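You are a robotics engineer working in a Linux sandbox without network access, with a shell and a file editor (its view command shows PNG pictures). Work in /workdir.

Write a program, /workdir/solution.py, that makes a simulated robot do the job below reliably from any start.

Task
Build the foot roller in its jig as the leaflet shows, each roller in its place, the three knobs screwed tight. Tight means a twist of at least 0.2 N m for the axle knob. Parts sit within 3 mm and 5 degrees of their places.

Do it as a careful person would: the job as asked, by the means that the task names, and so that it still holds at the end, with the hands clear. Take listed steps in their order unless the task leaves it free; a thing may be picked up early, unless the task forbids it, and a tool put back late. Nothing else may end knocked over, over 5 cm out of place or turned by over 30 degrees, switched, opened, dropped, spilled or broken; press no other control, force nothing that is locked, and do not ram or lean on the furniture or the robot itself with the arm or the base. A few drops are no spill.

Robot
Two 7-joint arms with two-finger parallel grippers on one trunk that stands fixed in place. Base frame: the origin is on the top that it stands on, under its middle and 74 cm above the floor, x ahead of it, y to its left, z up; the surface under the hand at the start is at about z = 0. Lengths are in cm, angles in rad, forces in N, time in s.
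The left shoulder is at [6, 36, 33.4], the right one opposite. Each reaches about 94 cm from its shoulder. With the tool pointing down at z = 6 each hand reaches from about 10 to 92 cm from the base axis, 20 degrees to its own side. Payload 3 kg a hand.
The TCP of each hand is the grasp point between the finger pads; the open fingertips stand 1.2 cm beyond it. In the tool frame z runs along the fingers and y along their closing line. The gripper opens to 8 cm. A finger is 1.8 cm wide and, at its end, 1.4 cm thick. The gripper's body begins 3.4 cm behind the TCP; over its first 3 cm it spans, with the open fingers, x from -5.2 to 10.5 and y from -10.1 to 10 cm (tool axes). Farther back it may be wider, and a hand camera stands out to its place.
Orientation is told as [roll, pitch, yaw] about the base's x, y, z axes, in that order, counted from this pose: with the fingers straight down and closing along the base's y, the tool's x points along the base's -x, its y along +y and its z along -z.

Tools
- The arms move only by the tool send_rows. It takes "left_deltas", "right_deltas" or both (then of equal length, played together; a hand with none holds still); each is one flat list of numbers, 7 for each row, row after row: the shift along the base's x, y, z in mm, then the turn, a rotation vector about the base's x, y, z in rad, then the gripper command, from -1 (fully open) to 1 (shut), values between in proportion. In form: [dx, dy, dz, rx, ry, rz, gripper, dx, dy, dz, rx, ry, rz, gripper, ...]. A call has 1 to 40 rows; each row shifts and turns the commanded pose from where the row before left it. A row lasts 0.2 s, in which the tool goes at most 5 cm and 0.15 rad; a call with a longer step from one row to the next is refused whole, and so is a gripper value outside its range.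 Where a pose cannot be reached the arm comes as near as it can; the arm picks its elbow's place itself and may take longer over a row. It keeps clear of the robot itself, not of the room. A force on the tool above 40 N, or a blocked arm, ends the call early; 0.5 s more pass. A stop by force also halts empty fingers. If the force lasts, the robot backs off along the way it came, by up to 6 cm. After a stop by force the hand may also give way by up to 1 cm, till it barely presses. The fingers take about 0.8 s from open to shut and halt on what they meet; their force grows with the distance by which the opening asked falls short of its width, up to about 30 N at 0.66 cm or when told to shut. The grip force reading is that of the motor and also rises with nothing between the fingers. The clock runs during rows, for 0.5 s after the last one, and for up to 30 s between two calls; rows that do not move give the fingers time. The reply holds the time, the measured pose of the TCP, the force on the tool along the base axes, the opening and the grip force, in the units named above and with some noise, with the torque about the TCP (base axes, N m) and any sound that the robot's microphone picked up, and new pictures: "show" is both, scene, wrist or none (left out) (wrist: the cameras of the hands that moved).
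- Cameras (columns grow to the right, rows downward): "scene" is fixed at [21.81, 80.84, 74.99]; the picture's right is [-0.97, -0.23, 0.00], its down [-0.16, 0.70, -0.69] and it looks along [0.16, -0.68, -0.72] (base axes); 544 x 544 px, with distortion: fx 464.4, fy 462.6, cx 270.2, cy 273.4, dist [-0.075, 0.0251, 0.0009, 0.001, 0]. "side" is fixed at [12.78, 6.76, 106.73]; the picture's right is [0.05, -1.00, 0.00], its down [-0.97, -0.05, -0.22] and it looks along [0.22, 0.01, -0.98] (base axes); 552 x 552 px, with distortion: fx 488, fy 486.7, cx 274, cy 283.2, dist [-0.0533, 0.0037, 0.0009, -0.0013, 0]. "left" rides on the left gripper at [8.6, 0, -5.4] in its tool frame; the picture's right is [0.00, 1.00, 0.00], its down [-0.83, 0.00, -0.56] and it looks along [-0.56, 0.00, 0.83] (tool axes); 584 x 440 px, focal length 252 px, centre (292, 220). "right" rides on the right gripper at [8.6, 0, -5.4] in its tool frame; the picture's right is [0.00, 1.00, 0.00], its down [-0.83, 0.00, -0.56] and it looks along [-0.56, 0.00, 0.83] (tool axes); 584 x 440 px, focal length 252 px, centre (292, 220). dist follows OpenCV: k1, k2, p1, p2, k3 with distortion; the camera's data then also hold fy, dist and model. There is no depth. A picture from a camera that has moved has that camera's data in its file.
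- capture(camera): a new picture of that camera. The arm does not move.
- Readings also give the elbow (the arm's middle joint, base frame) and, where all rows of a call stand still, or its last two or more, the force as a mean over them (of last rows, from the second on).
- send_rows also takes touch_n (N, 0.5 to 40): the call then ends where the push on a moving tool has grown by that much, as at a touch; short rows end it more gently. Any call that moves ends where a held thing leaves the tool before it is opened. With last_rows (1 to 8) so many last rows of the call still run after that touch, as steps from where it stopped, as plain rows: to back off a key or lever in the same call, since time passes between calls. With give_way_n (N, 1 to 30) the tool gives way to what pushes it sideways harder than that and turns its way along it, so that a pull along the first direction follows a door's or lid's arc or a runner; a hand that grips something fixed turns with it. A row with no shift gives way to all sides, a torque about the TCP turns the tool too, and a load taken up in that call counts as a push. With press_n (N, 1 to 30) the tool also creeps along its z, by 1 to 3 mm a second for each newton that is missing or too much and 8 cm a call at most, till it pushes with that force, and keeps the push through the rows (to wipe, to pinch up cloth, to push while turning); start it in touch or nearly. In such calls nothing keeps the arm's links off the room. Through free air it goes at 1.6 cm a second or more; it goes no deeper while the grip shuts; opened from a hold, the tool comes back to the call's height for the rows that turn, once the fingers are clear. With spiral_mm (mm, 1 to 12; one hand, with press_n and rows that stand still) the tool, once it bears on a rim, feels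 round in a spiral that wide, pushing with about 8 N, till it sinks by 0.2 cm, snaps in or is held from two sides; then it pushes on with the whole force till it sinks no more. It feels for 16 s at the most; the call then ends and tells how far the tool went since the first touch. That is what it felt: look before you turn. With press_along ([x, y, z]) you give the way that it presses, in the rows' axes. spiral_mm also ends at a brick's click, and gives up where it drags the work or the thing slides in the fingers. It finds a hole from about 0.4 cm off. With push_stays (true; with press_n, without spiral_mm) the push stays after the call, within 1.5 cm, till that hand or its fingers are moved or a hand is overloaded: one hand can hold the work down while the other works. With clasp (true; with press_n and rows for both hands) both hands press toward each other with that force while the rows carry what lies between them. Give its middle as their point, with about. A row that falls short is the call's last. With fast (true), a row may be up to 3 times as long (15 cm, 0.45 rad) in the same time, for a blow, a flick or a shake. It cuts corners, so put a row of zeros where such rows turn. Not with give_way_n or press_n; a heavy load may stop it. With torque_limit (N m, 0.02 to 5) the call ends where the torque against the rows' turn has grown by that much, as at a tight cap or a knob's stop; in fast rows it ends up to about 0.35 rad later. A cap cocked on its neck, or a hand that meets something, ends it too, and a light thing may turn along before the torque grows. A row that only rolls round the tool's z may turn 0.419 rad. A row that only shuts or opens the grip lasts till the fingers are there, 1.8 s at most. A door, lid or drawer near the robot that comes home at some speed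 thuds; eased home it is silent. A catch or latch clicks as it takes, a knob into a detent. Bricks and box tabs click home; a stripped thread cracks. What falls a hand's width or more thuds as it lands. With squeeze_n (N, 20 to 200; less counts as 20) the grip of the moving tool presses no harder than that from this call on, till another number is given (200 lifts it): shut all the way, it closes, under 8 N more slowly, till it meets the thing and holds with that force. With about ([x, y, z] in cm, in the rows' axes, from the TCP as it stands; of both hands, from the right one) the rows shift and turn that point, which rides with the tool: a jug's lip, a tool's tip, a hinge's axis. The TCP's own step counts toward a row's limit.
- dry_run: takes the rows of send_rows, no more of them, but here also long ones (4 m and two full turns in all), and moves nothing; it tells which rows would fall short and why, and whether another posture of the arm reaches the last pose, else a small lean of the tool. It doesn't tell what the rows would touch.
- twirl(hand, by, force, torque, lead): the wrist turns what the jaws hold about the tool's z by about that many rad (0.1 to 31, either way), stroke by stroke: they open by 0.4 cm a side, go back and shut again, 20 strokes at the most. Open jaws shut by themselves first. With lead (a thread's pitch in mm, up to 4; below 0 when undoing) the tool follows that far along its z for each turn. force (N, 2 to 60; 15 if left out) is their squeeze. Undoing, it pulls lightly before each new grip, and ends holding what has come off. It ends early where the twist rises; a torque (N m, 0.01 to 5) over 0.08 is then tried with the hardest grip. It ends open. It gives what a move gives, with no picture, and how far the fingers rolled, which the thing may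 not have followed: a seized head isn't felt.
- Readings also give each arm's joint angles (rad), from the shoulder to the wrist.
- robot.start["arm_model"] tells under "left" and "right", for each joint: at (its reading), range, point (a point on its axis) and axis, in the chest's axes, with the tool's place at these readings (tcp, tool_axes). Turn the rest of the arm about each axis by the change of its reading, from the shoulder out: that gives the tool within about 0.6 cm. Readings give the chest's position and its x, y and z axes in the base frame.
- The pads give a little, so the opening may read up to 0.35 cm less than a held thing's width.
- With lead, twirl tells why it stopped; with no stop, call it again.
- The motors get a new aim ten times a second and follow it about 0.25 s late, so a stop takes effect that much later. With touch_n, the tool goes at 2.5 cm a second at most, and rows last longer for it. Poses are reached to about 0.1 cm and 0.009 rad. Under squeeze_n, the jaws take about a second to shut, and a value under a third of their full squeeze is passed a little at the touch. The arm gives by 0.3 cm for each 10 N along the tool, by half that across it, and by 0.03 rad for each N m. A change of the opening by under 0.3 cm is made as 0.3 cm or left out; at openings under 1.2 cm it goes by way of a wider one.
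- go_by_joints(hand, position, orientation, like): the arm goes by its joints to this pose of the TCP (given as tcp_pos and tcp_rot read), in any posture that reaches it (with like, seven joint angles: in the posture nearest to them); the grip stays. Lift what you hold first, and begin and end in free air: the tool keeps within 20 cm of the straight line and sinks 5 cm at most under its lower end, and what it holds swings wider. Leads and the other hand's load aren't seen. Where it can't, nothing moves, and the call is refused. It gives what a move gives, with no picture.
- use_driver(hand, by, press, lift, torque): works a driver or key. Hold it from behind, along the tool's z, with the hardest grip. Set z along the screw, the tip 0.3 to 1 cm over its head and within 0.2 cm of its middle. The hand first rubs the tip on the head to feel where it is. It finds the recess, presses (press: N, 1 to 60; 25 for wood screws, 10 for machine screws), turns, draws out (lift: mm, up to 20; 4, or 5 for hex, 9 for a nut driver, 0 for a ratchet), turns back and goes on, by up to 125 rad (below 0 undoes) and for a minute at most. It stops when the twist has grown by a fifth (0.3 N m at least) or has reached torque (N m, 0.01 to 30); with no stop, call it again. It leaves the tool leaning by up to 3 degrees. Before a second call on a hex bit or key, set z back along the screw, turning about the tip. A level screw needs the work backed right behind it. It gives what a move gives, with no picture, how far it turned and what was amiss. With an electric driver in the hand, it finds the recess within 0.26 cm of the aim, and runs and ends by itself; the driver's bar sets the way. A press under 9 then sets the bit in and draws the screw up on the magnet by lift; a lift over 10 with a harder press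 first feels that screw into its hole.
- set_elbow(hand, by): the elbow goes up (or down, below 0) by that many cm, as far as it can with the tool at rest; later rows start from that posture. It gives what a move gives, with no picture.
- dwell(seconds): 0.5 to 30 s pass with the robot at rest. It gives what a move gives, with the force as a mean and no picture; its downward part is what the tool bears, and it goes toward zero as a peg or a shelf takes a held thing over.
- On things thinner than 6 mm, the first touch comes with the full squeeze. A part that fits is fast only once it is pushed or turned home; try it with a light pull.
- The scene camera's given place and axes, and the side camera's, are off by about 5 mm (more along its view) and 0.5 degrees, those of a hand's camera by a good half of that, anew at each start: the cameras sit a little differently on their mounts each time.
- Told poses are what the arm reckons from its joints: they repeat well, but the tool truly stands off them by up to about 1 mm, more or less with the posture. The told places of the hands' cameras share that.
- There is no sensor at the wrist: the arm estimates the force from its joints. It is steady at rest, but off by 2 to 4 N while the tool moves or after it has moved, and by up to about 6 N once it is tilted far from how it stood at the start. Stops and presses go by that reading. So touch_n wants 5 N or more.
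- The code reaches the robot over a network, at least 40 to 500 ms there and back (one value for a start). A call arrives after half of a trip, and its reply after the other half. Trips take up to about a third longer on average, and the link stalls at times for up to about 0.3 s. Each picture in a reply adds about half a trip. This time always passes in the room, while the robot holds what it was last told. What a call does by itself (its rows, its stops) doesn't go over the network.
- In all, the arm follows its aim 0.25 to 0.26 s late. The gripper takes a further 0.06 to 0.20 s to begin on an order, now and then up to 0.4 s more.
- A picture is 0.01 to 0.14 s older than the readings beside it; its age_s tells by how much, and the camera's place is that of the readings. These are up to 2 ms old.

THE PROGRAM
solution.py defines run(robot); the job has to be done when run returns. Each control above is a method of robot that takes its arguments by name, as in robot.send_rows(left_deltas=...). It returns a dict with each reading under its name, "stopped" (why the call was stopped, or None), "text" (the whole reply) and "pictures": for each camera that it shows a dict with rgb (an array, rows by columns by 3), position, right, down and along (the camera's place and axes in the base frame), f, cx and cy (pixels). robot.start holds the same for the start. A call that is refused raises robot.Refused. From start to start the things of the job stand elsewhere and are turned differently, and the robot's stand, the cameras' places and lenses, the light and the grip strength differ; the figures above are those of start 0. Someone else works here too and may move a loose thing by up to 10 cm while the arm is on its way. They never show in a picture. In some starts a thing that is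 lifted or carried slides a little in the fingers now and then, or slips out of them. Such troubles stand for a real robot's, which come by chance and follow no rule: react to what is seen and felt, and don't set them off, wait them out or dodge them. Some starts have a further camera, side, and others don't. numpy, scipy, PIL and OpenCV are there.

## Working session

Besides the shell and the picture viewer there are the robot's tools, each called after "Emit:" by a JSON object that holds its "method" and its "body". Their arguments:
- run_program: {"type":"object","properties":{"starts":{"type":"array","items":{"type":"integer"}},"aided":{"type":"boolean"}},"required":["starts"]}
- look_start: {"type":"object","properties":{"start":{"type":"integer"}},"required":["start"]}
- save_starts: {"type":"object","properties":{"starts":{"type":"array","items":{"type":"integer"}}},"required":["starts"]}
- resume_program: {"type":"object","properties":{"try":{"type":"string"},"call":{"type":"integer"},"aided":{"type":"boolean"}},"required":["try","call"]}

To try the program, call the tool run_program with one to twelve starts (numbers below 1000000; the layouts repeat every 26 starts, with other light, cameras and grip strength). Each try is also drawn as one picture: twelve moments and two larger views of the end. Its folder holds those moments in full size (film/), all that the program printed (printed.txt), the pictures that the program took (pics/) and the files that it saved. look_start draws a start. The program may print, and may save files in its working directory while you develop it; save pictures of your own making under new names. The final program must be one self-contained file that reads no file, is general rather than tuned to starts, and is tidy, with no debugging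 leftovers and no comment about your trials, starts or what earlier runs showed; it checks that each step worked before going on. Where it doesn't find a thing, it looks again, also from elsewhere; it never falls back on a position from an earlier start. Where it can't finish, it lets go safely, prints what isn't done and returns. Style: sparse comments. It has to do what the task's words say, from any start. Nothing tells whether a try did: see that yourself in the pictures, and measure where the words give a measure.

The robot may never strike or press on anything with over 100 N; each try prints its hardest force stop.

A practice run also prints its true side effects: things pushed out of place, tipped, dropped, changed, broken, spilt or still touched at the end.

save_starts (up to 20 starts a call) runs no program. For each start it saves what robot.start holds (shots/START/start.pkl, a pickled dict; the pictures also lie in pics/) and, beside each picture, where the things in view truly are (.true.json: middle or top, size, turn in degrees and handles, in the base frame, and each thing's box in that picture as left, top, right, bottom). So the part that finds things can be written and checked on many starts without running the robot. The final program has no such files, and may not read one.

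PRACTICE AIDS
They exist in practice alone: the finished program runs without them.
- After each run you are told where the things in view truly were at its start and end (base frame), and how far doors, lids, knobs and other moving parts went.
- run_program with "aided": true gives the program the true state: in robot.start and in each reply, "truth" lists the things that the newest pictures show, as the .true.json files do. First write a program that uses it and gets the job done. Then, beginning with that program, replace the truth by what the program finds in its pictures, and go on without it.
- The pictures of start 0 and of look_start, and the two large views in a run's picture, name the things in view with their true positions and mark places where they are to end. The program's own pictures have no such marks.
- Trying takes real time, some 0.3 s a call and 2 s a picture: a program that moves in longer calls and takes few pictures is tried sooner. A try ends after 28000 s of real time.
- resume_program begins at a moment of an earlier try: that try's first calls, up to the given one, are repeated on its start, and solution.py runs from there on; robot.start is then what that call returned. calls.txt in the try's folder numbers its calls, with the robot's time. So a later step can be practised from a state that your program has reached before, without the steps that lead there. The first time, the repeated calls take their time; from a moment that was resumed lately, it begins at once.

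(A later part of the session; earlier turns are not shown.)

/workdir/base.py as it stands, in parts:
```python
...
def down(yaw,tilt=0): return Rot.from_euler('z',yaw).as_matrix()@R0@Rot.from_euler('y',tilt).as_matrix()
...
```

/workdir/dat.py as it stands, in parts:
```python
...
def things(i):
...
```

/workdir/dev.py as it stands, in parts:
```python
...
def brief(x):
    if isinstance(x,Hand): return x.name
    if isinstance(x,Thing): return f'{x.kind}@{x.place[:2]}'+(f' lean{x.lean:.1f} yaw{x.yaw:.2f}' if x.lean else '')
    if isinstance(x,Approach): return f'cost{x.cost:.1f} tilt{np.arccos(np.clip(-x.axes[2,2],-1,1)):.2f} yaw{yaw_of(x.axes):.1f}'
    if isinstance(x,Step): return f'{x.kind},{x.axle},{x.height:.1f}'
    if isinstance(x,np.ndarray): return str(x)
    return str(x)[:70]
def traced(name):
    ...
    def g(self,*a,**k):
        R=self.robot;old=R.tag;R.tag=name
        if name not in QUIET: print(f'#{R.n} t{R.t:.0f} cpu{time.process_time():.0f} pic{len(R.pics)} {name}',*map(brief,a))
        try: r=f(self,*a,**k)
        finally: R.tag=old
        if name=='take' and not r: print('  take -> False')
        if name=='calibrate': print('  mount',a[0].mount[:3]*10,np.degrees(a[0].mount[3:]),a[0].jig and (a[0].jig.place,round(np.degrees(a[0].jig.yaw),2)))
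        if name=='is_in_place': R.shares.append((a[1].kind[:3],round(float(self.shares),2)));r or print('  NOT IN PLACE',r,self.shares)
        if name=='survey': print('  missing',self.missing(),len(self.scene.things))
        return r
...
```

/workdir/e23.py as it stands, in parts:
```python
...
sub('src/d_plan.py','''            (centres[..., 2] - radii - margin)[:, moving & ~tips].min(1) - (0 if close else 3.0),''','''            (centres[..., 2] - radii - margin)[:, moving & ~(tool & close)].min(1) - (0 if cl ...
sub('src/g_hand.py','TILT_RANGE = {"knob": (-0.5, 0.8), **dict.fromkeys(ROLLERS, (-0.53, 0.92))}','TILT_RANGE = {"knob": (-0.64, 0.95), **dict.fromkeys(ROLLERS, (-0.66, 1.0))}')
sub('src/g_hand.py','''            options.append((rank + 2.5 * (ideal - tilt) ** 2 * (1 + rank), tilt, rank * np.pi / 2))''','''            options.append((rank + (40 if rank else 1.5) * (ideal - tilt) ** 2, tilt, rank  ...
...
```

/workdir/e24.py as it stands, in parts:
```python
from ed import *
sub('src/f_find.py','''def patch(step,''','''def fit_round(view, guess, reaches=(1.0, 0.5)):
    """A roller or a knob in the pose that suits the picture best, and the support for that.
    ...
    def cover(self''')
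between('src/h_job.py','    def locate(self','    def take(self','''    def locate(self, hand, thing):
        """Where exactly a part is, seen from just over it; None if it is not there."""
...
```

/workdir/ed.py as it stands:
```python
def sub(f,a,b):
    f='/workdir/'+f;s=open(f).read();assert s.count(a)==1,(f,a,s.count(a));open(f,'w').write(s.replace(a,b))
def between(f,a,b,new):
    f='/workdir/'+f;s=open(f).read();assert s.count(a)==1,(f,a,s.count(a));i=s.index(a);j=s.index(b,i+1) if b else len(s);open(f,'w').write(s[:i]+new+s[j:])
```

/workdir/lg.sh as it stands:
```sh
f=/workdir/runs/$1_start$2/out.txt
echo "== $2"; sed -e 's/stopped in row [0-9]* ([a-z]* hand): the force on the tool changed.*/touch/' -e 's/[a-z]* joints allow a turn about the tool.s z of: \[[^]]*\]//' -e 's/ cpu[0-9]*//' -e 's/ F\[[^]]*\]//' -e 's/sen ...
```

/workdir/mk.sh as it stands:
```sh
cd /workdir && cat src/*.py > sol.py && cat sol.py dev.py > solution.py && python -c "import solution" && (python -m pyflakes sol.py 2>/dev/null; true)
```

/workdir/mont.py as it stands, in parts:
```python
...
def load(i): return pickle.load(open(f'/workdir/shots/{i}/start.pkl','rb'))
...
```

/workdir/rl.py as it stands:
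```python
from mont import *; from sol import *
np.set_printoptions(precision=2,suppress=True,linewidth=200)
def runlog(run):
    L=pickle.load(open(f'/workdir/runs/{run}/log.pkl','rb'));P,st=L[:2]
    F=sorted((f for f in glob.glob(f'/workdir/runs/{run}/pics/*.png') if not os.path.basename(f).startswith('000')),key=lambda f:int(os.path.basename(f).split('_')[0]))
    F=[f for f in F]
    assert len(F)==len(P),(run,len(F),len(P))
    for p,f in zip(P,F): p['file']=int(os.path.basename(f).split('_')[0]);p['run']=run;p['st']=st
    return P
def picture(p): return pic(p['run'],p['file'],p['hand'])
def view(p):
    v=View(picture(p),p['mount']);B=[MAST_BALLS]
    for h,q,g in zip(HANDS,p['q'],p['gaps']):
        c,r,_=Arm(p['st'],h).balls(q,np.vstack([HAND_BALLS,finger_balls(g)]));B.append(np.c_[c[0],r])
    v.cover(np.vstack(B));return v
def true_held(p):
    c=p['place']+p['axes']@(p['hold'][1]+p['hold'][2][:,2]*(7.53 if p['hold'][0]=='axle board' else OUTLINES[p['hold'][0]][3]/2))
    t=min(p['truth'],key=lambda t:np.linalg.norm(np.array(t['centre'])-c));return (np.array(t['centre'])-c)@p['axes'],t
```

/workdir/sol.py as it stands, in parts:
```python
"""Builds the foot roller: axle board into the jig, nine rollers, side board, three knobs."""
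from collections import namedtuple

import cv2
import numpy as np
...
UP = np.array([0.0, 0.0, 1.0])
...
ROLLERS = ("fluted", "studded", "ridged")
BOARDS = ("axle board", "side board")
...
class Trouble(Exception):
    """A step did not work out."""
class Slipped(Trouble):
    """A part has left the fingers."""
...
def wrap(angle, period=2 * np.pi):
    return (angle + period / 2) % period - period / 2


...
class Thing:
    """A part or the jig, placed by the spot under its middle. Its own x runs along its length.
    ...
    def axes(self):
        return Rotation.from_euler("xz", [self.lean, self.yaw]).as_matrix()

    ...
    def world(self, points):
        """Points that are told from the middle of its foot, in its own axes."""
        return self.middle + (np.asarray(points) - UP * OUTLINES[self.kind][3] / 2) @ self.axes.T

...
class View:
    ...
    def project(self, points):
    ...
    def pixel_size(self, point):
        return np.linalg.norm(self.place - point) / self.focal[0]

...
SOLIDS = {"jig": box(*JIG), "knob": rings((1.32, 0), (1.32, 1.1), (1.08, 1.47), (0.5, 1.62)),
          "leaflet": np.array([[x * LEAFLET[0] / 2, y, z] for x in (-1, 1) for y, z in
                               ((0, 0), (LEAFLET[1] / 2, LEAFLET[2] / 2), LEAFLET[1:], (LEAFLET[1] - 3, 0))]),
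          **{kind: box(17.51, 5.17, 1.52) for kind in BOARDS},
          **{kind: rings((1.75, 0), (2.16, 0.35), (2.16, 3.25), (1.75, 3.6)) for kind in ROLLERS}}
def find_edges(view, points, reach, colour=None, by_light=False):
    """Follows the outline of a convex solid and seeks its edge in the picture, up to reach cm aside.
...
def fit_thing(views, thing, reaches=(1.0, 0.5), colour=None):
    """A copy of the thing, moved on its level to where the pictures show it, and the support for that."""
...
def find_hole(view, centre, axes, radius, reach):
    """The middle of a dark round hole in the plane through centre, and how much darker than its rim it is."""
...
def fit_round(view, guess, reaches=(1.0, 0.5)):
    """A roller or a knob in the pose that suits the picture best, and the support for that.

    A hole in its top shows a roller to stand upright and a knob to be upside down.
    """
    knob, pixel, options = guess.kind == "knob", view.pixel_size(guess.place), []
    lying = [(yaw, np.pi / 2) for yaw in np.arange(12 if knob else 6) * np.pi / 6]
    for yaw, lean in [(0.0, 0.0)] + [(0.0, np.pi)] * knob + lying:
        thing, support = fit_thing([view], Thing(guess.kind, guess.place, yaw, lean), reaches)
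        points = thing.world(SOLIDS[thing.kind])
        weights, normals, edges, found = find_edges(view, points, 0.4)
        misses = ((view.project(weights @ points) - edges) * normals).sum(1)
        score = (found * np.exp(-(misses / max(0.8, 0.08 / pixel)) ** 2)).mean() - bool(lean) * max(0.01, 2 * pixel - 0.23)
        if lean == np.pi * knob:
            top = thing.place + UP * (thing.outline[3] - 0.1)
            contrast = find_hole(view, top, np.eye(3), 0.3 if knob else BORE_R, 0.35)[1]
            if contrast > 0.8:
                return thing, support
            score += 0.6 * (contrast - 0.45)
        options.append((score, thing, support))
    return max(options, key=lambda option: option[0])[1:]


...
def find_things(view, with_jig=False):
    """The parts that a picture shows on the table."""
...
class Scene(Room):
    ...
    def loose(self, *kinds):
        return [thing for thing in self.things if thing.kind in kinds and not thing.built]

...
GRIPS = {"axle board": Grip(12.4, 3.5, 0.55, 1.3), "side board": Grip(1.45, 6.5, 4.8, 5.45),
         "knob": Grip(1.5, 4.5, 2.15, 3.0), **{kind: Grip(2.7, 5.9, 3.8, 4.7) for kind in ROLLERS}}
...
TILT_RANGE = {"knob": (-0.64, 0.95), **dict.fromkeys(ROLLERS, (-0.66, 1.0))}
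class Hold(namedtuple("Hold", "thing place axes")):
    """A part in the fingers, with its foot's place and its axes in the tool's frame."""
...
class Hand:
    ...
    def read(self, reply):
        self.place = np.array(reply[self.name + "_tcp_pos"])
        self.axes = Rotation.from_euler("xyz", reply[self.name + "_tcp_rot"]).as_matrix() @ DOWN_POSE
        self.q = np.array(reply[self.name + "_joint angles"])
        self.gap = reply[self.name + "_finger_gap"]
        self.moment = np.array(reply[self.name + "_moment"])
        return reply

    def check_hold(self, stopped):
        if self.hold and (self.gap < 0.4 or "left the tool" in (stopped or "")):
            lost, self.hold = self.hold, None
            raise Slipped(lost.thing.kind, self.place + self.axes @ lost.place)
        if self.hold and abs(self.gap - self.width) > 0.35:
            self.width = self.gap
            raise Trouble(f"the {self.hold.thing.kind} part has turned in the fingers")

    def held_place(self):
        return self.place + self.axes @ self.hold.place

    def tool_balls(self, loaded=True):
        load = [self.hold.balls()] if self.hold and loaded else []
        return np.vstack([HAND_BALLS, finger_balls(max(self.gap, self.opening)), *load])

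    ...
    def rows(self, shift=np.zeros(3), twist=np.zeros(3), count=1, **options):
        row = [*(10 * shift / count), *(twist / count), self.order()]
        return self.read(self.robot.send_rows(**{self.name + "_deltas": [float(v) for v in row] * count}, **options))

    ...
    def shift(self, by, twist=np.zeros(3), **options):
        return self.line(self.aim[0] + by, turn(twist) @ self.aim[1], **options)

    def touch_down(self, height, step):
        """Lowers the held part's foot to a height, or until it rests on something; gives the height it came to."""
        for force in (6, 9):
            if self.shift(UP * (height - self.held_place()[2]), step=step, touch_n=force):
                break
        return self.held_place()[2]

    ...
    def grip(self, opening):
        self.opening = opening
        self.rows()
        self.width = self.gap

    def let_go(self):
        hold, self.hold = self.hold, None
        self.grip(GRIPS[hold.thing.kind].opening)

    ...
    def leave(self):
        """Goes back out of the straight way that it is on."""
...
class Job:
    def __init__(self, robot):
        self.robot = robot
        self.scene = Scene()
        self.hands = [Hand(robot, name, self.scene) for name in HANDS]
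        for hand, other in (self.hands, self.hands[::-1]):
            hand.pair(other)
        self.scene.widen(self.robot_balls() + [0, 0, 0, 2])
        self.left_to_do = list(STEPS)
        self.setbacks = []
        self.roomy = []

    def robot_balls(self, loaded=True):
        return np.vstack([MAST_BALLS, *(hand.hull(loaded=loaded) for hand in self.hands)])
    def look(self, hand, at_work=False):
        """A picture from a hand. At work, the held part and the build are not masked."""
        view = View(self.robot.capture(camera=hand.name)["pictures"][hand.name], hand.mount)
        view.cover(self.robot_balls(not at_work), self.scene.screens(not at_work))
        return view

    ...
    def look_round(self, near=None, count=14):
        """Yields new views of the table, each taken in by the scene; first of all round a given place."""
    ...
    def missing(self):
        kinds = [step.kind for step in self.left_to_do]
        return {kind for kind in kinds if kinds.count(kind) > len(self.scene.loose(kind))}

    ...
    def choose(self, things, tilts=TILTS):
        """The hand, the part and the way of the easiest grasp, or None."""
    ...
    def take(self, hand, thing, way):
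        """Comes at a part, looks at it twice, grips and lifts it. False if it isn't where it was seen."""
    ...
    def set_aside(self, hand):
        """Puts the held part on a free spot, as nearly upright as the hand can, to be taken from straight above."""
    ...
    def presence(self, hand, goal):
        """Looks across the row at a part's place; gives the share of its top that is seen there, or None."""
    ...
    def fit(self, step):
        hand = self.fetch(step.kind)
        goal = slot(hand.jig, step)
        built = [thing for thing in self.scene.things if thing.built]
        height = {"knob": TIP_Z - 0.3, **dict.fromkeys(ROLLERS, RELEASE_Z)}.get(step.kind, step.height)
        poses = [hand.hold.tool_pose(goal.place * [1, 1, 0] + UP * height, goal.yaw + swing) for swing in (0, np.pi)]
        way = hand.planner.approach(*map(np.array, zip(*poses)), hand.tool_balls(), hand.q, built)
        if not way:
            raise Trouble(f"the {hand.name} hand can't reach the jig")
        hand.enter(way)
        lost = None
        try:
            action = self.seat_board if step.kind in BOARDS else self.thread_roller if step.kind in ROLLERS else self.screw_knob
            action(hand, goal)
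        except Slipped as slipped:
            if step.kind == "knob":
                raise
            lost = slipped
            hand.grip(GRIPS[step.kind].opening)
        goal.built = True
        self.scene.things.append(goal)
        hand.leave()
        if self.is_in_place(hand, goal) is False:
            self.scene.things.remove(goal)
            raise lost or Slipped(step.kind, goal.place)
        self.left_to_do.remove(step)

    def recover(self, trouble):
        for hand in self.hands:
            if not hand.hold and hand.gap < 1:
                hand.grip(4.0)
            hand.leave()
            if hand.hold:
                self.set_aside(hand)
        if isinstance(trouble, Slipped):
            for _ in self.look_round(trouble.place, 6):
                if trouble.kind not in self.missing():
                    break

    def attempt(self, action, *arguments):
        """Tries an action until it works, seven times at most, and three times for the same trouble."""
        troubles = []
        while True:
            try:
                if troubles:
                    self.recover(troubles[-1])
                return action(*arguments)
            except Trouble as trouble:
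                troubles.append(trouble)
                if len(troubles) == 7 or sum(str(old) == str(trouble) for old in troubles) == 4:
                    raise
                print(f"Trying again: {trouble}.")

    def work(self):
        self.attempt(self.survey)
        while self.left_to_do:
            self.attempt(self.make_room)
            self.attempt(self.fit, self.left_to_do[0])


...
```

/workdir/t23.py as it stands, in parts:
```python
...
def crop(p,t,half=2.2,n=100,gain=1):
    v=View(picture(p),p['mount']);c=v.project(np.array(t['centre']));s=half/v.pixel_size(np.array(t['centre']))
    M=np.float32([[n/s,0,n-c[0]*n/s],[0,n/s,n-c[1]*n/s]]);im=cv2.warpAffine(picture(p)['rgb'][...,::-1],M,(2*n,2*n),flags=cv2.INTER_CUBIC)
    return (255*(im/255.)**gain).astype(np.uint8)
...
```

```bash
cd /workdir && cat > e25.py <<'EOF'
from ed import *
between('src/h_job.py','        lost = None\n',None,'''        action = self.seat_board if step.kind in BOARDS else self.thread_roller if step.kind in ROLLERS else self.screw_knob
        try:
            action(hand, goal)
            sure = True
        except Slipped:
            # A roller that slips on its axle still gets to its place.
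            if step.kind not in ROLLERS:
                raise
            hand.grip(GRIPS[step.kind].opening)
            sure = False
        goal.built = True
        self.scene.things.append(goal)
        self.unchecked = hand, goal, sure

    def check(self):
        hand, goal, sure = self.unchecked
        hand.leave()
        share = self.presence(hand, goal)
        self.unchecked = None
        if share is None and sure or share is not None and share > (0.25 if sure else 0.6):
            return self.left_to_do.pop(0)
        self.scene.things.remove(goal)
        raise Slipped(goal.kind, goal.place)

    def advance(self):
        if not self.unchecked:
            self.fit(self.left_to_do[0])
        self.check()

    def recover(self, trouble=None):
        for hand in self.hands:
            if not hand.hold and hand.opening < 1:
                hand.grip(4.5)
            hand.leave()
            if hand.hold:
                self.set_aside(hand)
        if isinstance(trouble, Slipped):
            for _ in self.look_round(trouble.place, 6):
                if trouble.kind not in self.missing():
                    break

    def attempt(self, action):
        """Tries an action until it works: ten times at most, and five times for the same trouble."""
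        troubles = []
        while True:
            try:
                if troubles:
                    self.recover(troubles[-1])
                return action()
            except (Trouble, self.robot.Refused) as trouble:
                troubles.append(trouble)
                if len(troubles) == 10 or sum(str(old) == str(trouble) for old in troubles) == 5:
                    raise Trouble(str(trouble)) from trouble
                print(f"Trying again: {trouble}.")

    def work(self):
        self.attempt(self.survey)
        while self.left_to_do:
            with suppress(Trouble):
                self.attempt(self.make_room)
            self.attempt(self.advance)

    def stop(self):
        """Puts down what is still held: on a free spot, or else right under the hand."""
        with suppress(Trouble, self.robot.Refused):
            self.recover()
        for hand in self.hands:
            with suppress(Trouble, self.robot.Refused):
                if hand.hold:
                    hand.touch_down(0.0, 0.5)
                    hand.let_go()
                    hand.shift(UP * 8)


def run(robot):
    job = Job(robot)
    try:
        job.work()
        print("The foot roller is built and its three knobs are tight.")
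    except Trouble as trouble:
        job.stop()
        print(f"Stopped: {trouble}. Not fitted:", ", ".join(step.kind for step in job.left_to_do))
''')
sub('src/h_job.py','''            with suppress(Trouble):
                self.attempt(self.make_room)
''','''            self.attempt(self.make_room)
''')
sub('src/h_job.py','''        self.roomy = []
''','''        self.roomy = []
        self.unchecked = None
''')
sub('src/a_head.py','from collections import namedtuple\n','from collections import namedtuple\nfrom contextlib import suppress\n')
between('src/g_hand.py','    def check_hold(self','    def held_place','''    def check_hold(self, stopped):
        if not self.hold:
            return
        moved = "left the tool" in (stopped or "")
        if moved:
            self.rows(count=5)
        if self.gap < 0.4:
            lost, self.hold = self.hold, None
            raise Slipped(lost.thing.kind, self.place + self.axes @ lost.place)
        if moved or abs(self.gap - self.width) > 0.35:
            self.width = self.gap
            raise Trouble(f"the {self.hold.thing.kind} part has shifted in the fingers")

''')
sub('dev.py','''        if name=='is_in_place': R.shares.append((a[1].kind[:3],round(float(self.shares),2)));r or print('  NOT IN PLACE',r,self.shares)''','''        if name=='presence': R.shares.append((a[1].kind[:3],-1 if r is None else round(float(r),2)))''')
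s=open('dev.py').read().replace("'is_in_place'","'presence'");open('dev.py','w').write(s)
EOF
python e25.py && sh mk.sh && cat > exp3.py <<'EOF'


TARGET=[None]
_release=Hold.release
def release(self):
    if TARGET[0] is None: return _release(self)
    x,y,z=self.axes[:,2];upright=np.arctan2(x,-z);o=[]
    if abs(y)>0.7: return 3.0,0.0,np.pi/2
    for q in ((1,-1) if not self.thing.lean else (2,)):
        ideal=wrap(upright+q*np.pi/2);t=np.clip(ideal,*TILT_RANGE[self.thing.kind]);o.append((0.5*(ideal-t)**2,t,np.pi if self.thing.lean else np.pi/2))
    return min(o)
Hold.release=release
_aside=Job.set_aside
def aside(J,hand):
    _aside(J,hand);th=J.scene.things[-1];J.look(hand)
    t=min((t for t in J.robot.truth if th.kind in t['name']),key=lambda t:np.linalg.norm(np.array(t['centre'])-th.middle))
    print('RESULT',brief(th),t['centre'],t['tilt']);J.last=t
Job.set_aside=aside
def work(J):
    J.attempt(J.survey)
    for k in range(3):
        first=J.scene.loose('knob')
        mine=lambda:[min(J.scene.loose('knob'),key=lambda t:np.linalg.norm(t.middle-J.last['centre']))]
        J.last=dict(centre=first[0].middle,tilt=0)
        def spoil():
            TARGET[0]=1
            for _ in range(6):
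                if J.last['tilt']>170: break
                c=J.choose(mine())
                if c and J.take(*c): J.set_aside(c[0])
        def mend():
            TARGET[0]=None;print('MEND')
            for _ in range(14):
                if J.last['tilt']<10: break
                c=J.choose(mine())
                if not c: print('NO CHOICE',brief(mine()[0]));break
                if J.take(*c): J.set_aside(c[0])
        J.attempt(spoil);J.attempt(mend)
Job.work=work
EOF
cat sol.py dev.py exp3.py > solution.py && python -c "import solution"
```

```text
(no output)
```

Emit:
{"method": "run_program", "body": {"starts": [2,7,15], "aided": true}}

```text
start 2: the program ran to its end; ended at 478 s after 296 calls; force stops 0; side effects: none; picture: runs/019_start2/film.png
truly, at the start (base frame, cm): axle board middle [23.3, 18.2, 7.5], turned -150.0 degrees; side board middle [41.4, 31.8, 0.8], turned -10.0 degrees; fluted roller middle [33.9, -14.0, 1.8], turned 118.0 degrees; studded roller middle [16.2, -13.3, 1.8], turned 83.0 degrees; fluted roller middle [22.9, -32.8, 1.8], turned 57.0 degrees; studded roller middle [49.8, 12.6, 1.8], turned 129.0 degrees; ridged roller middle [25.8, -9.3, 1.8], turned -120.0 degrees; studded roller middle [47.6, -1.5, 1.8], turned 174.0 degrees; fluted roller middle [32.2, -23.1, 1.8], turned -53.0 degrees; studded roller middle [27.7, 0.3, 1.8], turned -114.0 degrees; fluted roller middle [47.4, -27.3, 1.8], turned -157.0 degrees; axle knob middle [18.0, 5.7, 0.9], turned 63.0 degrees; axle knob middle [50.7, -15.7, 0.9], turned -124.0 degrees; axle knob middle [5.0, -19.0, 0.9], turned -121.0 degrees; foot roller leaflet middle [65.6, 17.3, 13.3], turned -90.0 degrees
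truly, at the end (base frame, cm): axle board middle [23.3, 18.2, 7.5], turned -150.0 degrees; side board middle [41.4, 31.8, 0.8], turned -10.0 degrees; fluted roller middle [33.9, -14.0, 1.8], turned 118.0 degrees; studded roller middle [16.2, -13.3, 1.8], turned 83.0 degrees; fluted roller middle [22.9, -32.8, 1.8], turned 57.0 degrees; studded roller middle [49.8, 12.6, 1.8], turned 129.0 degrees; ridged roller middle [25.8, -9.3, 1.8], turned -120.0 degrees; studded roller middle [47.6, -1.5, 1.8], turned 174.0 degrees; fluted roller middle [32.2, -23.1, 1.8], turned -53.0 degrees; studded roller middle [27.7, 0.3, 1.8], turned -114.0 degrees; fluted roller middle [47.4, -27.3, 1.8], turned -157.0 degrees; axle knob middle [47.9, 55.3, 0.9], turned 112.0 degrees; axle knob middle [47.7, -11.1, 0.9], turned -171.0 degrees; axle knob middle [48.0, -44.0, 0.9], turned 129.0 degrees; foot roller leaflet middle [65.6, 17.3, 13.3], turned -90.0 degrees

start 7: the program ran to its end; ended at 505 s after 268 calls; force stops 0; side effects: none; picture: runs/019_start7/film.png
truly, at the start (base frame, cm): axle board middle [25.4, 38.7, 7.5], turned -69.0 degrees; side board middle [41.7, 39.3, 0.8], turned 64.0 degrees; fluted roller middle [47.4, 7.1, 1.8], turned -125.0 degrees; studded roller middle [26.3, 3.5, 1.8], turned -20.0 degrees; fluted roller middle [37.4, -20.9, 1.8], turned 105.0 degrees; studded roller middle [26.3, 14.6, 1.8], turned 5.0 degrees; ridged roller middle [51.9, -30.0, 1.8], turned 95.0 degrees; studded roller middle [49.4, -12.3, 1.8], turned -41.0 degrees; fluted roller middle [15.8, -19.8, 1.8], turned -110.0 degrees; studded roller middle [14.2, -8.7, 1.8], turned -20.0 degrees; fluted roller middle [42.5, -0.8, 1.8],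 turned -161.0 degrees; axle knob middle [19.8, 9.6, 0.9], turned -148.0 degrees; axle knob middle [19.7, 20.1, 0.9], turned 5.0 degrees; axle knob middle [27.4, 22.2, 0.9], turned 6.0 degrees; foot roller leaflet middle [63.5, 20.8, 13.3], turned -88.0 degrees
truly, at the end (base frame, cm): axle board middle [25.4, 38.7, 7.5], turned -69.0 degrees; side board middle [41.7, 39.3, 0.8], turned 64.0 degrees; fluted roller middle [47.4, 7.1, 1.8], turned -125.0 degrees; studded roller middle [26.3, 3.5, 1.8], turned -20.0 degrees; fluted roller middle [37.4, -20.9, 1.8], turned 105.0 degrees; studded roller middle [26.3, 14.6, 1.8], turned 5.0 degrees; ridged roller middle [51.9, -30.0, 1.8], turned 95.0 degrees; studded roller middle [49.4, -12.3, 1.8], turned -41.0 degrees; fluted roller middle [15.8, -19.8, 1.8], turned -110.0 degrees; studded roller middle [14.2, -8.7, 1.8], turned -20.0 degrees; fluted roller middle [42.5, -0.8, 1.8], turned -161.0 degrees; axle knob middle [19.8, 9.6, 0.9], turned -148.0 degrees; axle knob middle [29.0, -13.4, 0.9], turned -49.0 degrees; axle knob middle [46.0, 61.1, 0.9], turned -67.0 degrees; foot roller leaflet middle [63.5, 20.8, 13.3], turned -88.0 degrees

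start 15: the program ran to its end; ended at 449 s after 261 calls; force stops 0; side effects: none; picture: runs/019_start15/film.png
truly, at the start (base frame, cm): axle board middle [17.7, 27.0, 7.5], turned 88.0 degrees; side board middle [41.2, 31.6, 0.8], turned 14.0 degrees; fluted roller middle [48.4, -2.6, 1.8], turned -128.0 degrees; studded roller middle [25.2, -26.7, 1.8], turned -73.0 degrees; fluted roller middle [44.2, -19.6, 1.8], turned 4.0 degrees; studded roller middle [27.7, -17.3, 1.8], turned -11.0 degrees; ridged roller middle [15.9, -17.9, 1.8], turned -31.0 degrees; studded roller middle [31.2, -40.2, 1.8], turned 121.0 degrees; fluted roller middle [53.1, -18.9, 1.8], turned 3.0 degrees; studded roller middle [48.0, -12.5, 1.8], turned -102.0 degrees; fluted roller middle [16.2, -6.3, 1.8], turned -138.0 degrees; axle knob middle [49.6, 12.3, 0.9], turned -171.0 degrees; axle knob middle [35.8, -9.6, 0.9], turned 13.0 degrees; axle knob middle [26.3, 16.7, 0.9], turned 74.0 degrees; foot roller leaflet middle [65.0, 14.2, 13.3], turned -89.0 degrees
truly, at the end (base frame, cm): axle board middle [17.7, 27.0, 7.5], turned 88.0 degrees; side board middle [41.2, 31.6, 0.8], turned 14.0 degrees; fluted roller middle [48.4, -2.6, 1.8], turned -128.0 degrees; studded roller middle [25.2, -26.7, 1.8], turned -73.0 degrees; fluted roller middle [44.2, -19.6, 1.8], turned 4.0 degrees; studded roller middle [27.7, -17.3, 1.8], turned -11.0 degrees; ridged roller middle [15.9, -17.9, 1.8], turned -31.0 degrees; studded roller middle [31.2, -40.2, 1.8], turned 121.0 degrees; fluted roller middle [53.1, -18.9, 1.8], turned 3.0 degrees; studded roller middle [48.0, -12.5, 1.8], turned -102.0 degrees; fluted roller middle [16.2, -6.3, 1.8], turned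 -138.0 degrees; axle knob middle [52.8, 51.4, 0.9], turned 35.0 degrees; axle knob middle [35.8, -9.6, 0.9], turned 13.0 degrees; axle knob middle [54.9, -37.4, 0.9], turned 113.0 degrees; foot roller leaflet middle [65.0, 14.2, 13.3], turned -89.0 degrees
```

```bash
cd /workdir; for s in 2 7 15; do sh lg.sh 019 $s 130 | grep -v -e inhand -e POSTURE -e calibrate -e mount -e set_aside -e choice -e touch_n -e survey -e missing | cut -c1-130; done
```

```text
== 2
#31 t52 pic13 take right knob@[  4.88 -18.98] cost10.3 tilt0.60 yaw-2.1
RESULT knob@[ 54. -42.] lean1.6 yaw2.62 [54.7, -40.9, 0.9] 180
MEND
#53 t93 pic16 take right knob@[ 54. -42.] lean1.6 yaw2.62 cost9.0 tilt0.90 yaw1.0
  take -> False
#57 t97 pic17 take right knob@[ 54.79 -40.91] lean3.1 yaw0.00 cost37.2 tilt0.60 yaw0.5
  take -> False
#65 t110 pic20 take right knob@[ 46.46 -38.87] lean3.1 yaw0.00 cost37.1 tilt0.60 yaw2.6
RESULT knob@[ 54. -42.] lean1.6 yaw-0.52 [54.4, -41.9, 1.3] 90
#87 t153 pic23 take right knob@[ 54. -42.] lean1.6 yaw-0.52 cost10.3 tilt0.45 yaw1.1
  take -> False
#92 t162 pic24 take right knob@[ 54.6  -41.65] lean1.6 yaw2.61 cost10.2 tilt0.90 yaw1.0
  take -> False
#97 t170 pic25 take right knob@[ 54.43 -41.93] lean1.6 yaw5.75 cost10.3 tilt0.45 yaw1.0
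  take -> False
#106 t183 pic28 take right knob@[ 54.26 -42.21] lean1.6 yaw5.76 cost16.1 tilt0.45 yaw1.0
  take -> False
#110 t187 pic29 take right knob@[ 54.58 -41.64] lean1.6 yaw2.62 cost11.2 tilt0.90 yaw1.0
  take -> False
#115 t195 pic30 take right knob@[ 54.44 -41.88] lean1.6 yaw5.76 cost16.3 tilt0.45 yaw1.0
  take -> False
#120 t204 pic31 take right knob@[ 54.55 -41.7 ] lean1.6 yaw2.60 cost11.2 tilt0.90 yaw1.0
  take -> False
#125 t212 pic32 take right knob@[ 54.43 -41.92] lean1.6 yaw5.75 cost16.3 tilt0.45 yaw1.0
  take -> False
#130 t222 pic33 take right knob@[ 54.58 -41.68] lean1.6 yaw2.62 cost11.2 tilt0.90 yaw1.1
  take -> False
#135 t230 pic34 take right knob@[ 54.46 -41.88] lean1.6 yaw5.77 cost16.3 tilt0.45 yaw1.1
RESULT knob@[ 48. -44.] [48.0, -44.0, 0.9] 0
#155 t267 pic37 take left knob@[17.95  5.71] cost7.5 tilt0.00 yaw-2.4
RESULT knob@[48. 54.] lean1.6 yaw-0.00 [47.9, 56.0, 0.9] 0
#175 t299 pic40 take left knob@[48. 54.] lean1.6 yaw-0.00 cost6.0 tilt0.00 yaw-1.6
  take -> False
#179 t303 pic41 take left knob@[48.04 55.88] cost5.8 tilt0.00 yaw-1.6
RESULT knob@[48. 54.] lean1.6 yaw-0.00 [48.0, 55.1, 0.9] 0
#198 t330 pic44 take left knob@[48. 54.] lean1.6 yaw-0.00 cost6.0 tilt0.00 yaw-1.6
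  take -> False
#202 t334 pic45 take left knob@[48.07 54.97] cost5.8 tilt0.00 yaw-1.6
RESULT knob@[48. 54.] lean1.6 yaw-0.00 [47.9, 55.3, 0.9] 0
#221 t361 pic48 take left knob@[48. 54.] lean1.6 yaw-0.00 cost6.0 tilt0.00 yaw-1.6
  take -> False
MEND
#225 t366 pic49 take right knob@[ 50.82 -15.76] cost5.9 tilt0.00 yaw0.8
RESULT knob@[ 46. -12.] lean1.6 yaw1.05 [44.2, -11.3, 0.9] 0
#244 t398 pic52 take right knob@[ 46. -12.] lean1.6 yaw1.05 cost6.6 tilt0.00 yaw-0.5
  take -> False
#248 t403 pic53 take right knob@[ 44.31 -11.26] cost5.8 tilt0.00 yaw-0.8
RESULT knob@[ 48. -12.] lean1.6 yaw0.52 [47.0, -10.9, 0.9] 0
#268 t438 pic56 take right knob@[ 48. -12.] lean1.6 yaw0.52 cost5.9 tilt0.00 yaw-1.0
  take -> False
#272 t442 pic57 take right knob@[ 47.03 -10.89] cost5.8 tilt0.00 yaw-1.0
RESULT knob@[ 48. -12.] lean1.6 yaw0.52 [47.7, -11.1, 0.9] 0
#292 t474 pic60 take right knob@[ 48. -12.] lean1.6 yaw0.52 cost6.0 tilt0.00 yaw-1.0
  take -> False
MEND
The foot roller is built and its three knobs are tight.
END 296 477.2 88.040217356 low shares []
== 7
#38 t76 pic15 take right knob@[27.42 22.18] cost5.8 tilt0.00 yaw0.5
RESULT knob@[32. -6.] lean1.6 yaw0.52 [31.3, -4.7, 0.9] 0
#59 t114 pic18 take left knob@[32. -6.] lean1.6 yaw0.52 cost8.2 tilt0.00 yaw-1.0
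  take -> False
#64 t124 pic19 take left knob@[31.35 -4.83] cost5.9 tilt0.00 yaw-1.6
RESULT knob@[26. -8.] lean1.6 yaw1.57 [24.1, -7.9, 0.9] 0
#86 t168 pic22 take left knob@[26. -8.] lean1.6 yaw1.57 cost8.4 tilt0.00 yaw-0.0
  take -> False
#90 t175 pic23 take left knob@[24.22 -7.99] cost5.9 tilt0.00 yaw-0.5
  take -> False
#98 t184 pic26 take left knob@[31.94 -1.5 ] cost5.8 tilt0.00 yaw0.0
RESULT knob@[50. 56.] lean1.6 yaw-2.10 [51.5, 55.3, 0.9] 0
MEND
#119 t226 pic29 take right knob@[19.72 20.07] cost6.9 tilt0.00 yaw1.8
RESULT knob@[32. -6.] lean1.6 yaw0.52 [31.3, -4.7, 0.9] 0
#141 t269 pic32 take right knob@[32. -6.] lean1.6 yaw0.52 cost8.3 tilt0.00 yaw-1.0
  take -> False
#145 t276 pic33 take right knob@[31.39 -4.67] cost5.9 tilt0.00 yaw-0.3
RESULT knob@[32. -6.] lean1.6 yaw0.52 [31.4, -5.0, 0.9] 0
#164 t313 pic36 take right knob@[32. -6.] lean1.6 yaw0.52 cost8.3 tilt0.00 yaw-1.0
  take -> False
#168 t319 pic37 take left knob@[31.47 -5.06] cost6.1 tilt0.00 yaw-2.1
RESULT knob@[ 30. -12.] lean1.6 yaw2.62 [29.0, -13.4, 0.9] 0
#190 t367 pic40 take right knob@[ 30. -12.] lean1.6 yaw2.62 cost7.3 tilt0.00 yaw1.0
  take -> False
MEND
#194 t375 pic41 take left knob@[50. 56.] lean1.6 yaw-2.10 cost8.8 tilt0.00 yaw2.6
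  take -> False
#200 t386 pic42 take left knob@[51.59 55.28] cost5.9 tilt0.00 yaw2.4
RESULT knob@[46. 60.] lean1.6 yaw-0.00 [46.0, 61.3, 0.9] 0
#220 t424 pic45 take left knob@[46. 60.] lean1.6 yaw-0.00 cost6.0 tilt0.00 yaw-1.6
  take -> False
#225 t431 pic46 take left knob@[46.08 61.32] cost5.8 tilt0.00 yaw-1.6
RESULT knob@[46. 60.] lean1.6 yaw-0.00 [46.0, 61.0, 0.9] 0
#244 t464 pic49 take left knob@[46. 60.] lean1.6 yaw-0.00 cost6.0 tilt0.00 yaw-1.6
  take -> False
#249 t471 pic50 take left knob@[46.09 61.02] cost5.8 tilt0.00 yaw-1.6
RESULT knob@[46. 60.] lean1.6 yaw0.00 [46.0, 61.1, 0.9] 0
MEND
The foot roller is built and its three knobs are tight.
END 268 504.1 99.920486473 low shares []
== 15
#39 t71 pic16 take right knob@[26.26 16.77] cost5.8 tilt0.00 yaw0.3
RESULT knob@[ 54. -36.] lean1.6 yaw3.14 [54.0, -37.3, 0.9] 0
#59 t104 pic19 take right knob@[ 54. -36.] lean1.6 yaw3.14 cost5.9 tilt0.00 yaw1.6
  take -> False
#64 t111 pic20 take right knob@[ 54.02 -37.36] cost5.8 tilt0.00 yaw1.6
RESULT knob@[ 54. -36.] lean1.6 yaw-2.62 [54.6, -37.0, 0.9] 0
#84 t143 pic23 take right knob@[ 54. -36.] lean1.6 yaw-2.62 cost6.0 tilt0.00 yaw2.1
  take -> False
#88 t148 pic24 take right knob@[ 54.61 -36.99] cost5.8 tilt0.00 yaw2.4
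RESULT knob@[ 54. -36.] lean1.6 yaw-2.62 [54.5, -36.8, 0.9] 0
#108 t181 pic27 take right knob@[ 54. -36.] lean1.6 yaw-2.62 cost6.0 tilt0.00 yaw2.1
  take -> False
MEND
#112 t186 pic28 take left knob@[49.58 12.32] cost5.9 tilt0.00 yaw-0.0
RESULT knob@[52. 48.] lean1.6 yaw-0.53 [52.6, 49.0, 0.9] 0
#132 t222 pic31 take left knob@[52. 48.] lean1.6 yaw-0.53 cost6.0 tilt0.00 yaw-2.1
  take -> False
#136 t227 pic32 take left knob@[52.56 48.94] cost5.8 tilt0.00 yaw-2.1
RESULT knob@[52. 48.] lean1.6 yaw-2.09 [53.0, 47.4, 0.9] 0
#157 t268 pic35 take left knob@[52. 48.] lean1.6 yaw-2.09 cost8.4 tilt0.30 yaw2.6
  take -> False
#162 t280 pic36 take left knob@[52.91 47.49] cost5.9 tilt0.00 yaw-3.1
RESULT knob@[52. 50.] lean1.6 yaw-0.52 [52.8, 51.4, 0.9] 0
#182 t318 pic39 take left knob@[52. 50.] lean1.6 yaw-0.52 cost6.0 tilt0.00 yaw-2.1
  take -> False
MEND
#186 t323 pic40 take right knob@[ 54.53 -36.79] cost5.8 tilt0.00 yaw2.4
RESULT knob@[ 54. -36.] lean1.6 yaw-2.62 [54.4, -37.4, 0.9] 0
#206 t357 pic43 take right knob@[ 54. -36.] lean1.6 yaw-2.62 cost6.0 tilt0.00 yaw2.1
  take -> False
#210 t362 pic44 take right knob@[ 54.38 -37.38] cost5.8 tilt0.00 yaw2.1
  take -> False
#218 t371 pic47 take right knob@[ 49.65 -30.73] cost5.8 tilt0.00 yaw2.4
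RESULT knob@[ 54. -36.] lean1.6 yaw-2.62 [54.9, -36.9, 0.9] 0
#237 t405 pic50 take right knob@[ 54. -36.] lean1.6 yaw-2.62 cost9.3 tilt0.60 yaw2.1
  take -> False
#241 t412 pic51 take right knob@[ 54.91 -36.82] cost6.9 tilt0.00 yaw2.6
RESULT knob@[ 54. -36.] lean1.6 yaw-2.62 [54.9, -37.4, 0.9] 0
MEND
The foot roller is built and its three knobs are tight.
END 261 448.4 64.008553684 low shares []
```

```bash
cd /workdir && cat > t33.py <<'EOF'
from t23 import *
S=[s for s in pickle.load(open('v/lying.pkl','rb')) if s[1]=='knob' and s[2]['tilt']==90]
S=[(p,t,y) for p,k,t,y,c in S];n0=len(S)
for p in runlog('019_start2'):
    T=[t for t in p['truth'] if 'knob' in t['name'] and t['tilt']==90 and t['centre'][2]<2]
    if T and 88<p['n']<141: S.append((p,T[0],-0.52))
def match(v,th):
    pts=th.world(SOLIDS[th.kind]);w,n,e,f=find_edges(v,pts,0.4)
    miss=((v.project(w@pts)-e)*n).sum(1);return (f*np.exp(-(miss/max(0.8,0.08/v.pixel_size(th.place)))**2)).mean()
rows=[]
for p,t,y in S:
    v=view(p);o=[]
    for yaw in (y,y+np.pi):
        l=fit_thing([v],Thing('knob',[*t['centre'][:2],0],yaw,np.pi/2),(0.8,0.4))[0]
        c0=l.world([0,0,0]);f=(c0-v.place)@l.axes[:,2]/np.linalg.norm(v.place-c0)
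        o+=[match(v,l),f,find_hole(v,c0,l.axes,0.3,0.3)[1] if f>0.1 else np.nan]
    rows.append([*o,v.pixel_size(l.place)])
rows=np.array(rows);print(rows[np.argsort(rows[:,1])])
ims=[crop(p,t,gain=0.6) for p,t,y in S[n0:n0+6]];cv2.imwrite('v/a.png',np.hstack(ims))
EOF
python t33.py
```

```text
[[ 0.55 -0.91   nan  0.53  0.89 -0.07  0.06]
 [ 0.62 -0.88   nan  0.61  0.86 -0.12  0.06]
 [ 0.56 -0.84   nan  0.57  0.82 -0.01  0.07]
 [ 0.55 -0.84   nan  0.57  0.82 -0.02  0.07]
 [ 0.54 -0.83   nan  0.55  0.81 -0.03  0.07]
 [ 0.54 -0.83   nan  0.56  0.81 -0.03  0.07]
 [ 0.53 -0.83   nan  0.55  0.81 -0.03  0.07]
 [ 0.52 -0.83   nan  0.55  0.81 -0.03  0.07]
 [ 0.54 -0.83   nan  0.56  0.81 -0.01  0.07]
 [ 0.12 -0.65   nan  0.07  0.58  0.03  0.06]
 [ 0.87 -0.65   nan  0.82  0.63 -0.06  0.11]
 [ 0.67 -0.52   nan  0.6   0.47  0.02  0.06]
 [ 0.61 -0.39   nan  0.5   0.31  0.01  0.06]
 [ 0.59 -0.35   nan  0.49  0.31  0.02  0.11]
 [ 0.68 -0.31   nan  0.57  0.27  0.05  0.12]
 [ 0.73 -0.28   nan  0.68  0.23  0.07  0.11]
 [ 0.72 -0.28   nan  0.65  0.22 -0.02  0.11]
 [ 0.66 -0.13   nan  0.51  0.05   nan  0.08]
 [ 0.79 -0.07   nan  0.63 -0.04   nan  0.06]
 [ 0.88 -0.01   nan  0.6  -0.04   nan  0.12]
 [ 0.77  0.     nan  0.52 -0.06   nan  0.11]
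 [ 0.66  0.02   nan  0.25 -0.16   nan  0.06]
 [ 0.83  0.03   nan  0.5  -0.14   nan  0.06]
 [ 0.73  0.05   nan  0.36 -0.15   nan  0.06]
 [ 0.66  0.1    nan  0.44 -0.15   nan  0.11]
 [ 0.78  0.19  0.31  0.55 -0.27   nan  0.06]
 [ 0.78  0.2   0.32  0.58 -0.25   nan  0.11]
 [ 0.52  0.22  0.47  0.4  -0.26   nan  0.11]
 [ 0.8   0.4   0.7   0.6  -0.45   nan  0.06]
 [ 0.74  0.43  0.67  0.58 -0.48   nan  0.06]
 [ 0.76  0.51  0.62  0.64 -0.55   nan  0.11]
 [ 0.76  0.51  0.57  0.61 -0.55   nan  0.11]
 [ 0.72  0.52  0.61  0.62 -0.55   nan  0.11]
 [ 0.72  0.52  0.58  0.62 -0.55   nan  0.11]]
```

View /workdir/v/a.png

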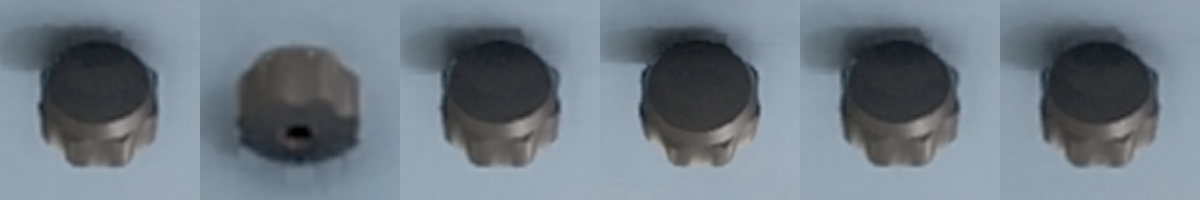

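```bash
cd /workdir && python - <<'EOF'
from ed import *
sub('src/f_find.py','''            score += 0.6 * (contrast - 0.45)
''','''            score += 0.6 * (contrast - 0.45)
        elif knob and lean and (thing.middle - view.place) @ thing.axes[:, 2] > 0.4 * pixel * view.focal[0]:
            score += 0.3 * (find_hole(view, thing.world([0, 0, 0]), thing.axes, 0.3, 0.3)[1] - 0.3)
''')
sub('src/f_find.py','''    A hole in its top shows a roller to stand upright and a knob to be upside down.
''','''    A hole on top shows a roller to stand upright and a knob to be upside down; a knob's dome has none.
''')
sub('exp3.py','0.5*(ideal-t)**2','6*(ideal-t)**2')
EOF
sh mk.sh; cat > t34.py <<'EOF'
from t23 import *
from multiprocessing import Pool
import collections
S=pickle.load(open('v/lying.pkl','rb'))
for p in runlog('019_start2'):
    T=[t for t in p['truth'] if 'knob' in t['name'] and t['tilt']==90 and t['centre'][2]<2]
    if T and 88<p['n']<141: S.append((p,'knob',T[0],-0.52,2))
def one(i):
    p,k,t,y,c=S[i];v=view(p);F=[x for x in find_things(v) if np.linalg.norm(x.place[:2]-t['centre'][:2])<2]
    if not F: return (k=='knob',t['tilt'],c,'missed')
    f=F[0];ok=f.kind==k and abs(np.degrees(f.lean)-(t['tilt']%180 if k!='knob' else t['tilt']))<5 and (y is None or abs(wrap(f.yaw-y,2*np.pi if k=='knob' else np.pi))<0.3)
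    return (k=='knob',t['tilt'],c,'ok' if ok else f'WRONG {p["run"]} {p["n"]} {f.kind} {f.lean:.1f}')
for k,n in sorted(collections.Counter(Pool(2).map(one,range(len(S)))).items()): print(k,n)
EOF
python t34.py; cat sol.py dev.py exp3.py > solution.py
```

```text
(False, 0, 0, 'ok') 68
(False, 0, 1, 'missed') 2
(False, 0, 1, 'ok') 64
(False, 90, 0, 'WRONG 017_start6 162 fluted 1.6') 1
(False, 90, 0, 'ok') 31
(False, 90, 1, 'missed') 1
(False, 90, 1, 'ok') 31
(True, 0, 0, 'ok') 24
(True, 0, 1, 'missed') 2
(True, 0, 1, 'ok') 22
(True, 90, 0, 'ok') 11
(True, 90, 1, 'missed') 3
(True, 90, 1, 'ok') 8
(True, 90, 2, 'missed') 1
(True, 90, 2, 'ok') 11
(True, 180, 0, 'ok') 50
(True, 180, 1, 'missed') 13
(True, 180, 1, 'ok') 37
```

Emit:
{"method": "run_program", "body": {"starts": [7,15], "aided": true}}

```text
start 7: the program ran to its end; ended at 631 s after 306 calls; force stops 0; side effects: none; picture: runs/020_start7/film.png
truly, at the start (base frame, cm): axle board middle [25.4, 38.7, 7.5], turned -69.0 degrees; side board middle [41.7, 39.3, 0.8], turned 64.0 degrees; fluted roller middle [47.4, 7.1, 1.8], turned -125.0 degrees; studded roller middle [26.3, 3.5, 1.8], turned -20.0 degrees; fluted roller middle [37.4, -20.9, 1.8], turned 105.0 degrees; studded roller middle [26.3, 14.6, 1.8], turned 5.0 degrees; ridged roller middle [51.9, -30.0, 1.8], turned 95.0 degrees; studded roller middle [49.4, -12.3, 1.8], turned -41.0 degrees; fluted roller middle [15.8, -19.8, 1.8], turned -110.0 degrees; studded roller middle [14.2, -8.7, 1.8], turned -20.0 degrees; fluted roller middle [42.5, -0.8, 1.8], turned -161.0 degrees; axle knob middle [19.8, 9.6, 0.9], turned -148.0 degrees; axle knob middle [19.7, 20.1, 0.9], turned 5.0 degrees; axle knob middle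 [27.4, 22.2, 0.9], turned 6.0 degrees; foot roller leaflet middle [63.5, 20.8, 13.3], turned -88.0 degrees
truly, at the end (base frame, cm): axle board middle [25.4, 38.7, 7.5], turned -69.0 degrees; side board middle [41.7, 39.3, 0.8], turned 64.0 degrees; fluted roller middle [47.4, 7.1, 1.8], turned -125.0 degrees; studded roller middle [26.3, 3.5, 1.8], turned -20.0 degrees; fluted roller middle [37.4, -20.9, 1.8], turned 105.0 degrees; studded roller middle [26.3, 14.6, 1.8], turned 5.0 degrees; ridged roller middle [51.9, -30.0, 1.8], turned 95.0 degrees; studded roller middle [49.4, -12.3, 1.8], turned -41.0 degrees; fluted roller middle [15.8, -19.8, 1.8], turned -110.0 degrees; studded roller middle [14.2, -8.7, 1.8], turned -20.0 degrees; fluted roller middle [42.6, -0.8, 1.8], turned -161.0 degrees; axle knob middle [34.0, -4.3, 1.3], turned 0.0 degrees; axle knob middle [50.0, 56.6, 0.9], turned 174.0 degrees; axle knob middle [26.0, -8.0, 0.9], turned 158.0 degrees; foot roller leaflet middle [63.5, 20.8, 13.3], turned -88.0 degrees

start 15: the program ran to its end; ended at 631 s after 328 calls; force stops 0; side effects: none; picture: runs/020_start15/film.png
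truly, at the start (base frame, cm): axle board middle [17.7, 27.0, 7.5], turned 88.0 degrees; side board middle [41.2, 31.6, 0.8], turned 14.0 degrees; fluted roller middle [48.4, -2.6, 1.8], turned -128.0 degrees; studded roller middle [25.2, -26.7, 1.8], turned -73.0 degrees; fluted roller middle [44.2, -19.6, 1.8], turned 4.0 degrees; studded roller middle [27.7, -17.3, 1.8], turned -11.0 degrees; ridged roller middle [15.9, -17.9, 1.8], turned -31.0 degrees; studded roller middle [31.2, -40.2, 1.8], turned 121.0 degrees; fluted roller middle [53.1, -18.9, 1.8], turned 3.0 degrees; studded roller middle [48.0, -12.5, 1.8], turned -102.0 degrees; fluted roller middle [16.2, -6.3, 1.8], turned -138.0 degrees; axle knob middle [49.6, 12.3, 0.9], turned -171.0 degrees; axle knob middle [35.8, -9.6, 0.9], turned 13.0 degrees; axle knob middle [26.3, 16.7, 0.9], turned 74.0 degrees; foot roller leaflet middle [65.0, 14.2, 13.3], turned -89.0 degrees
truly, at the end (base frame, cm): axle board middle [17.7, 27.0, 7.5], turned 88.0 degrees; side board middle [41.2, 31.6, 0.8], turned 14.0 degrees; fluted roller middle [48.4, -2.6, 1.8], turned -128.0 degrees; studded roller middle [25.2, -26.7, 1.8], turned -73.0 degrees; fluted roller middle [44.2, -19.6, 1.8], turned 4.0 degrees; studded roller middle [27.7, -17.3, 1.8], turned -11.0 degrees; ridged roller middle [15.9, -17.9, 1.8], turned -31.0 degrees; studded roller middle [31.2, -40.2, 1.8], turned 121.0 degrees; fluted roller middle [53.1, -18.9, 1.8], turned 3.0 degrees; studded roller middle [48.0, -12.5, 1.8], turned -102.0 degrees; fluted roller middle [16.2, -6.3, 1.8], turned -138.0 degrees; axle knob middle [48.3, -37.4, 0.9], turned 169.0 degrees; axle knob middle [54.0, -30.1, 0.9], turned 128.0 degrees;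 axle knob middle [51.8, 49.8, 0.9], turned -95.0 degrees; foot roller leaflet middle [65.0, 14.2, 13.3], turned -89.0 degrees
```

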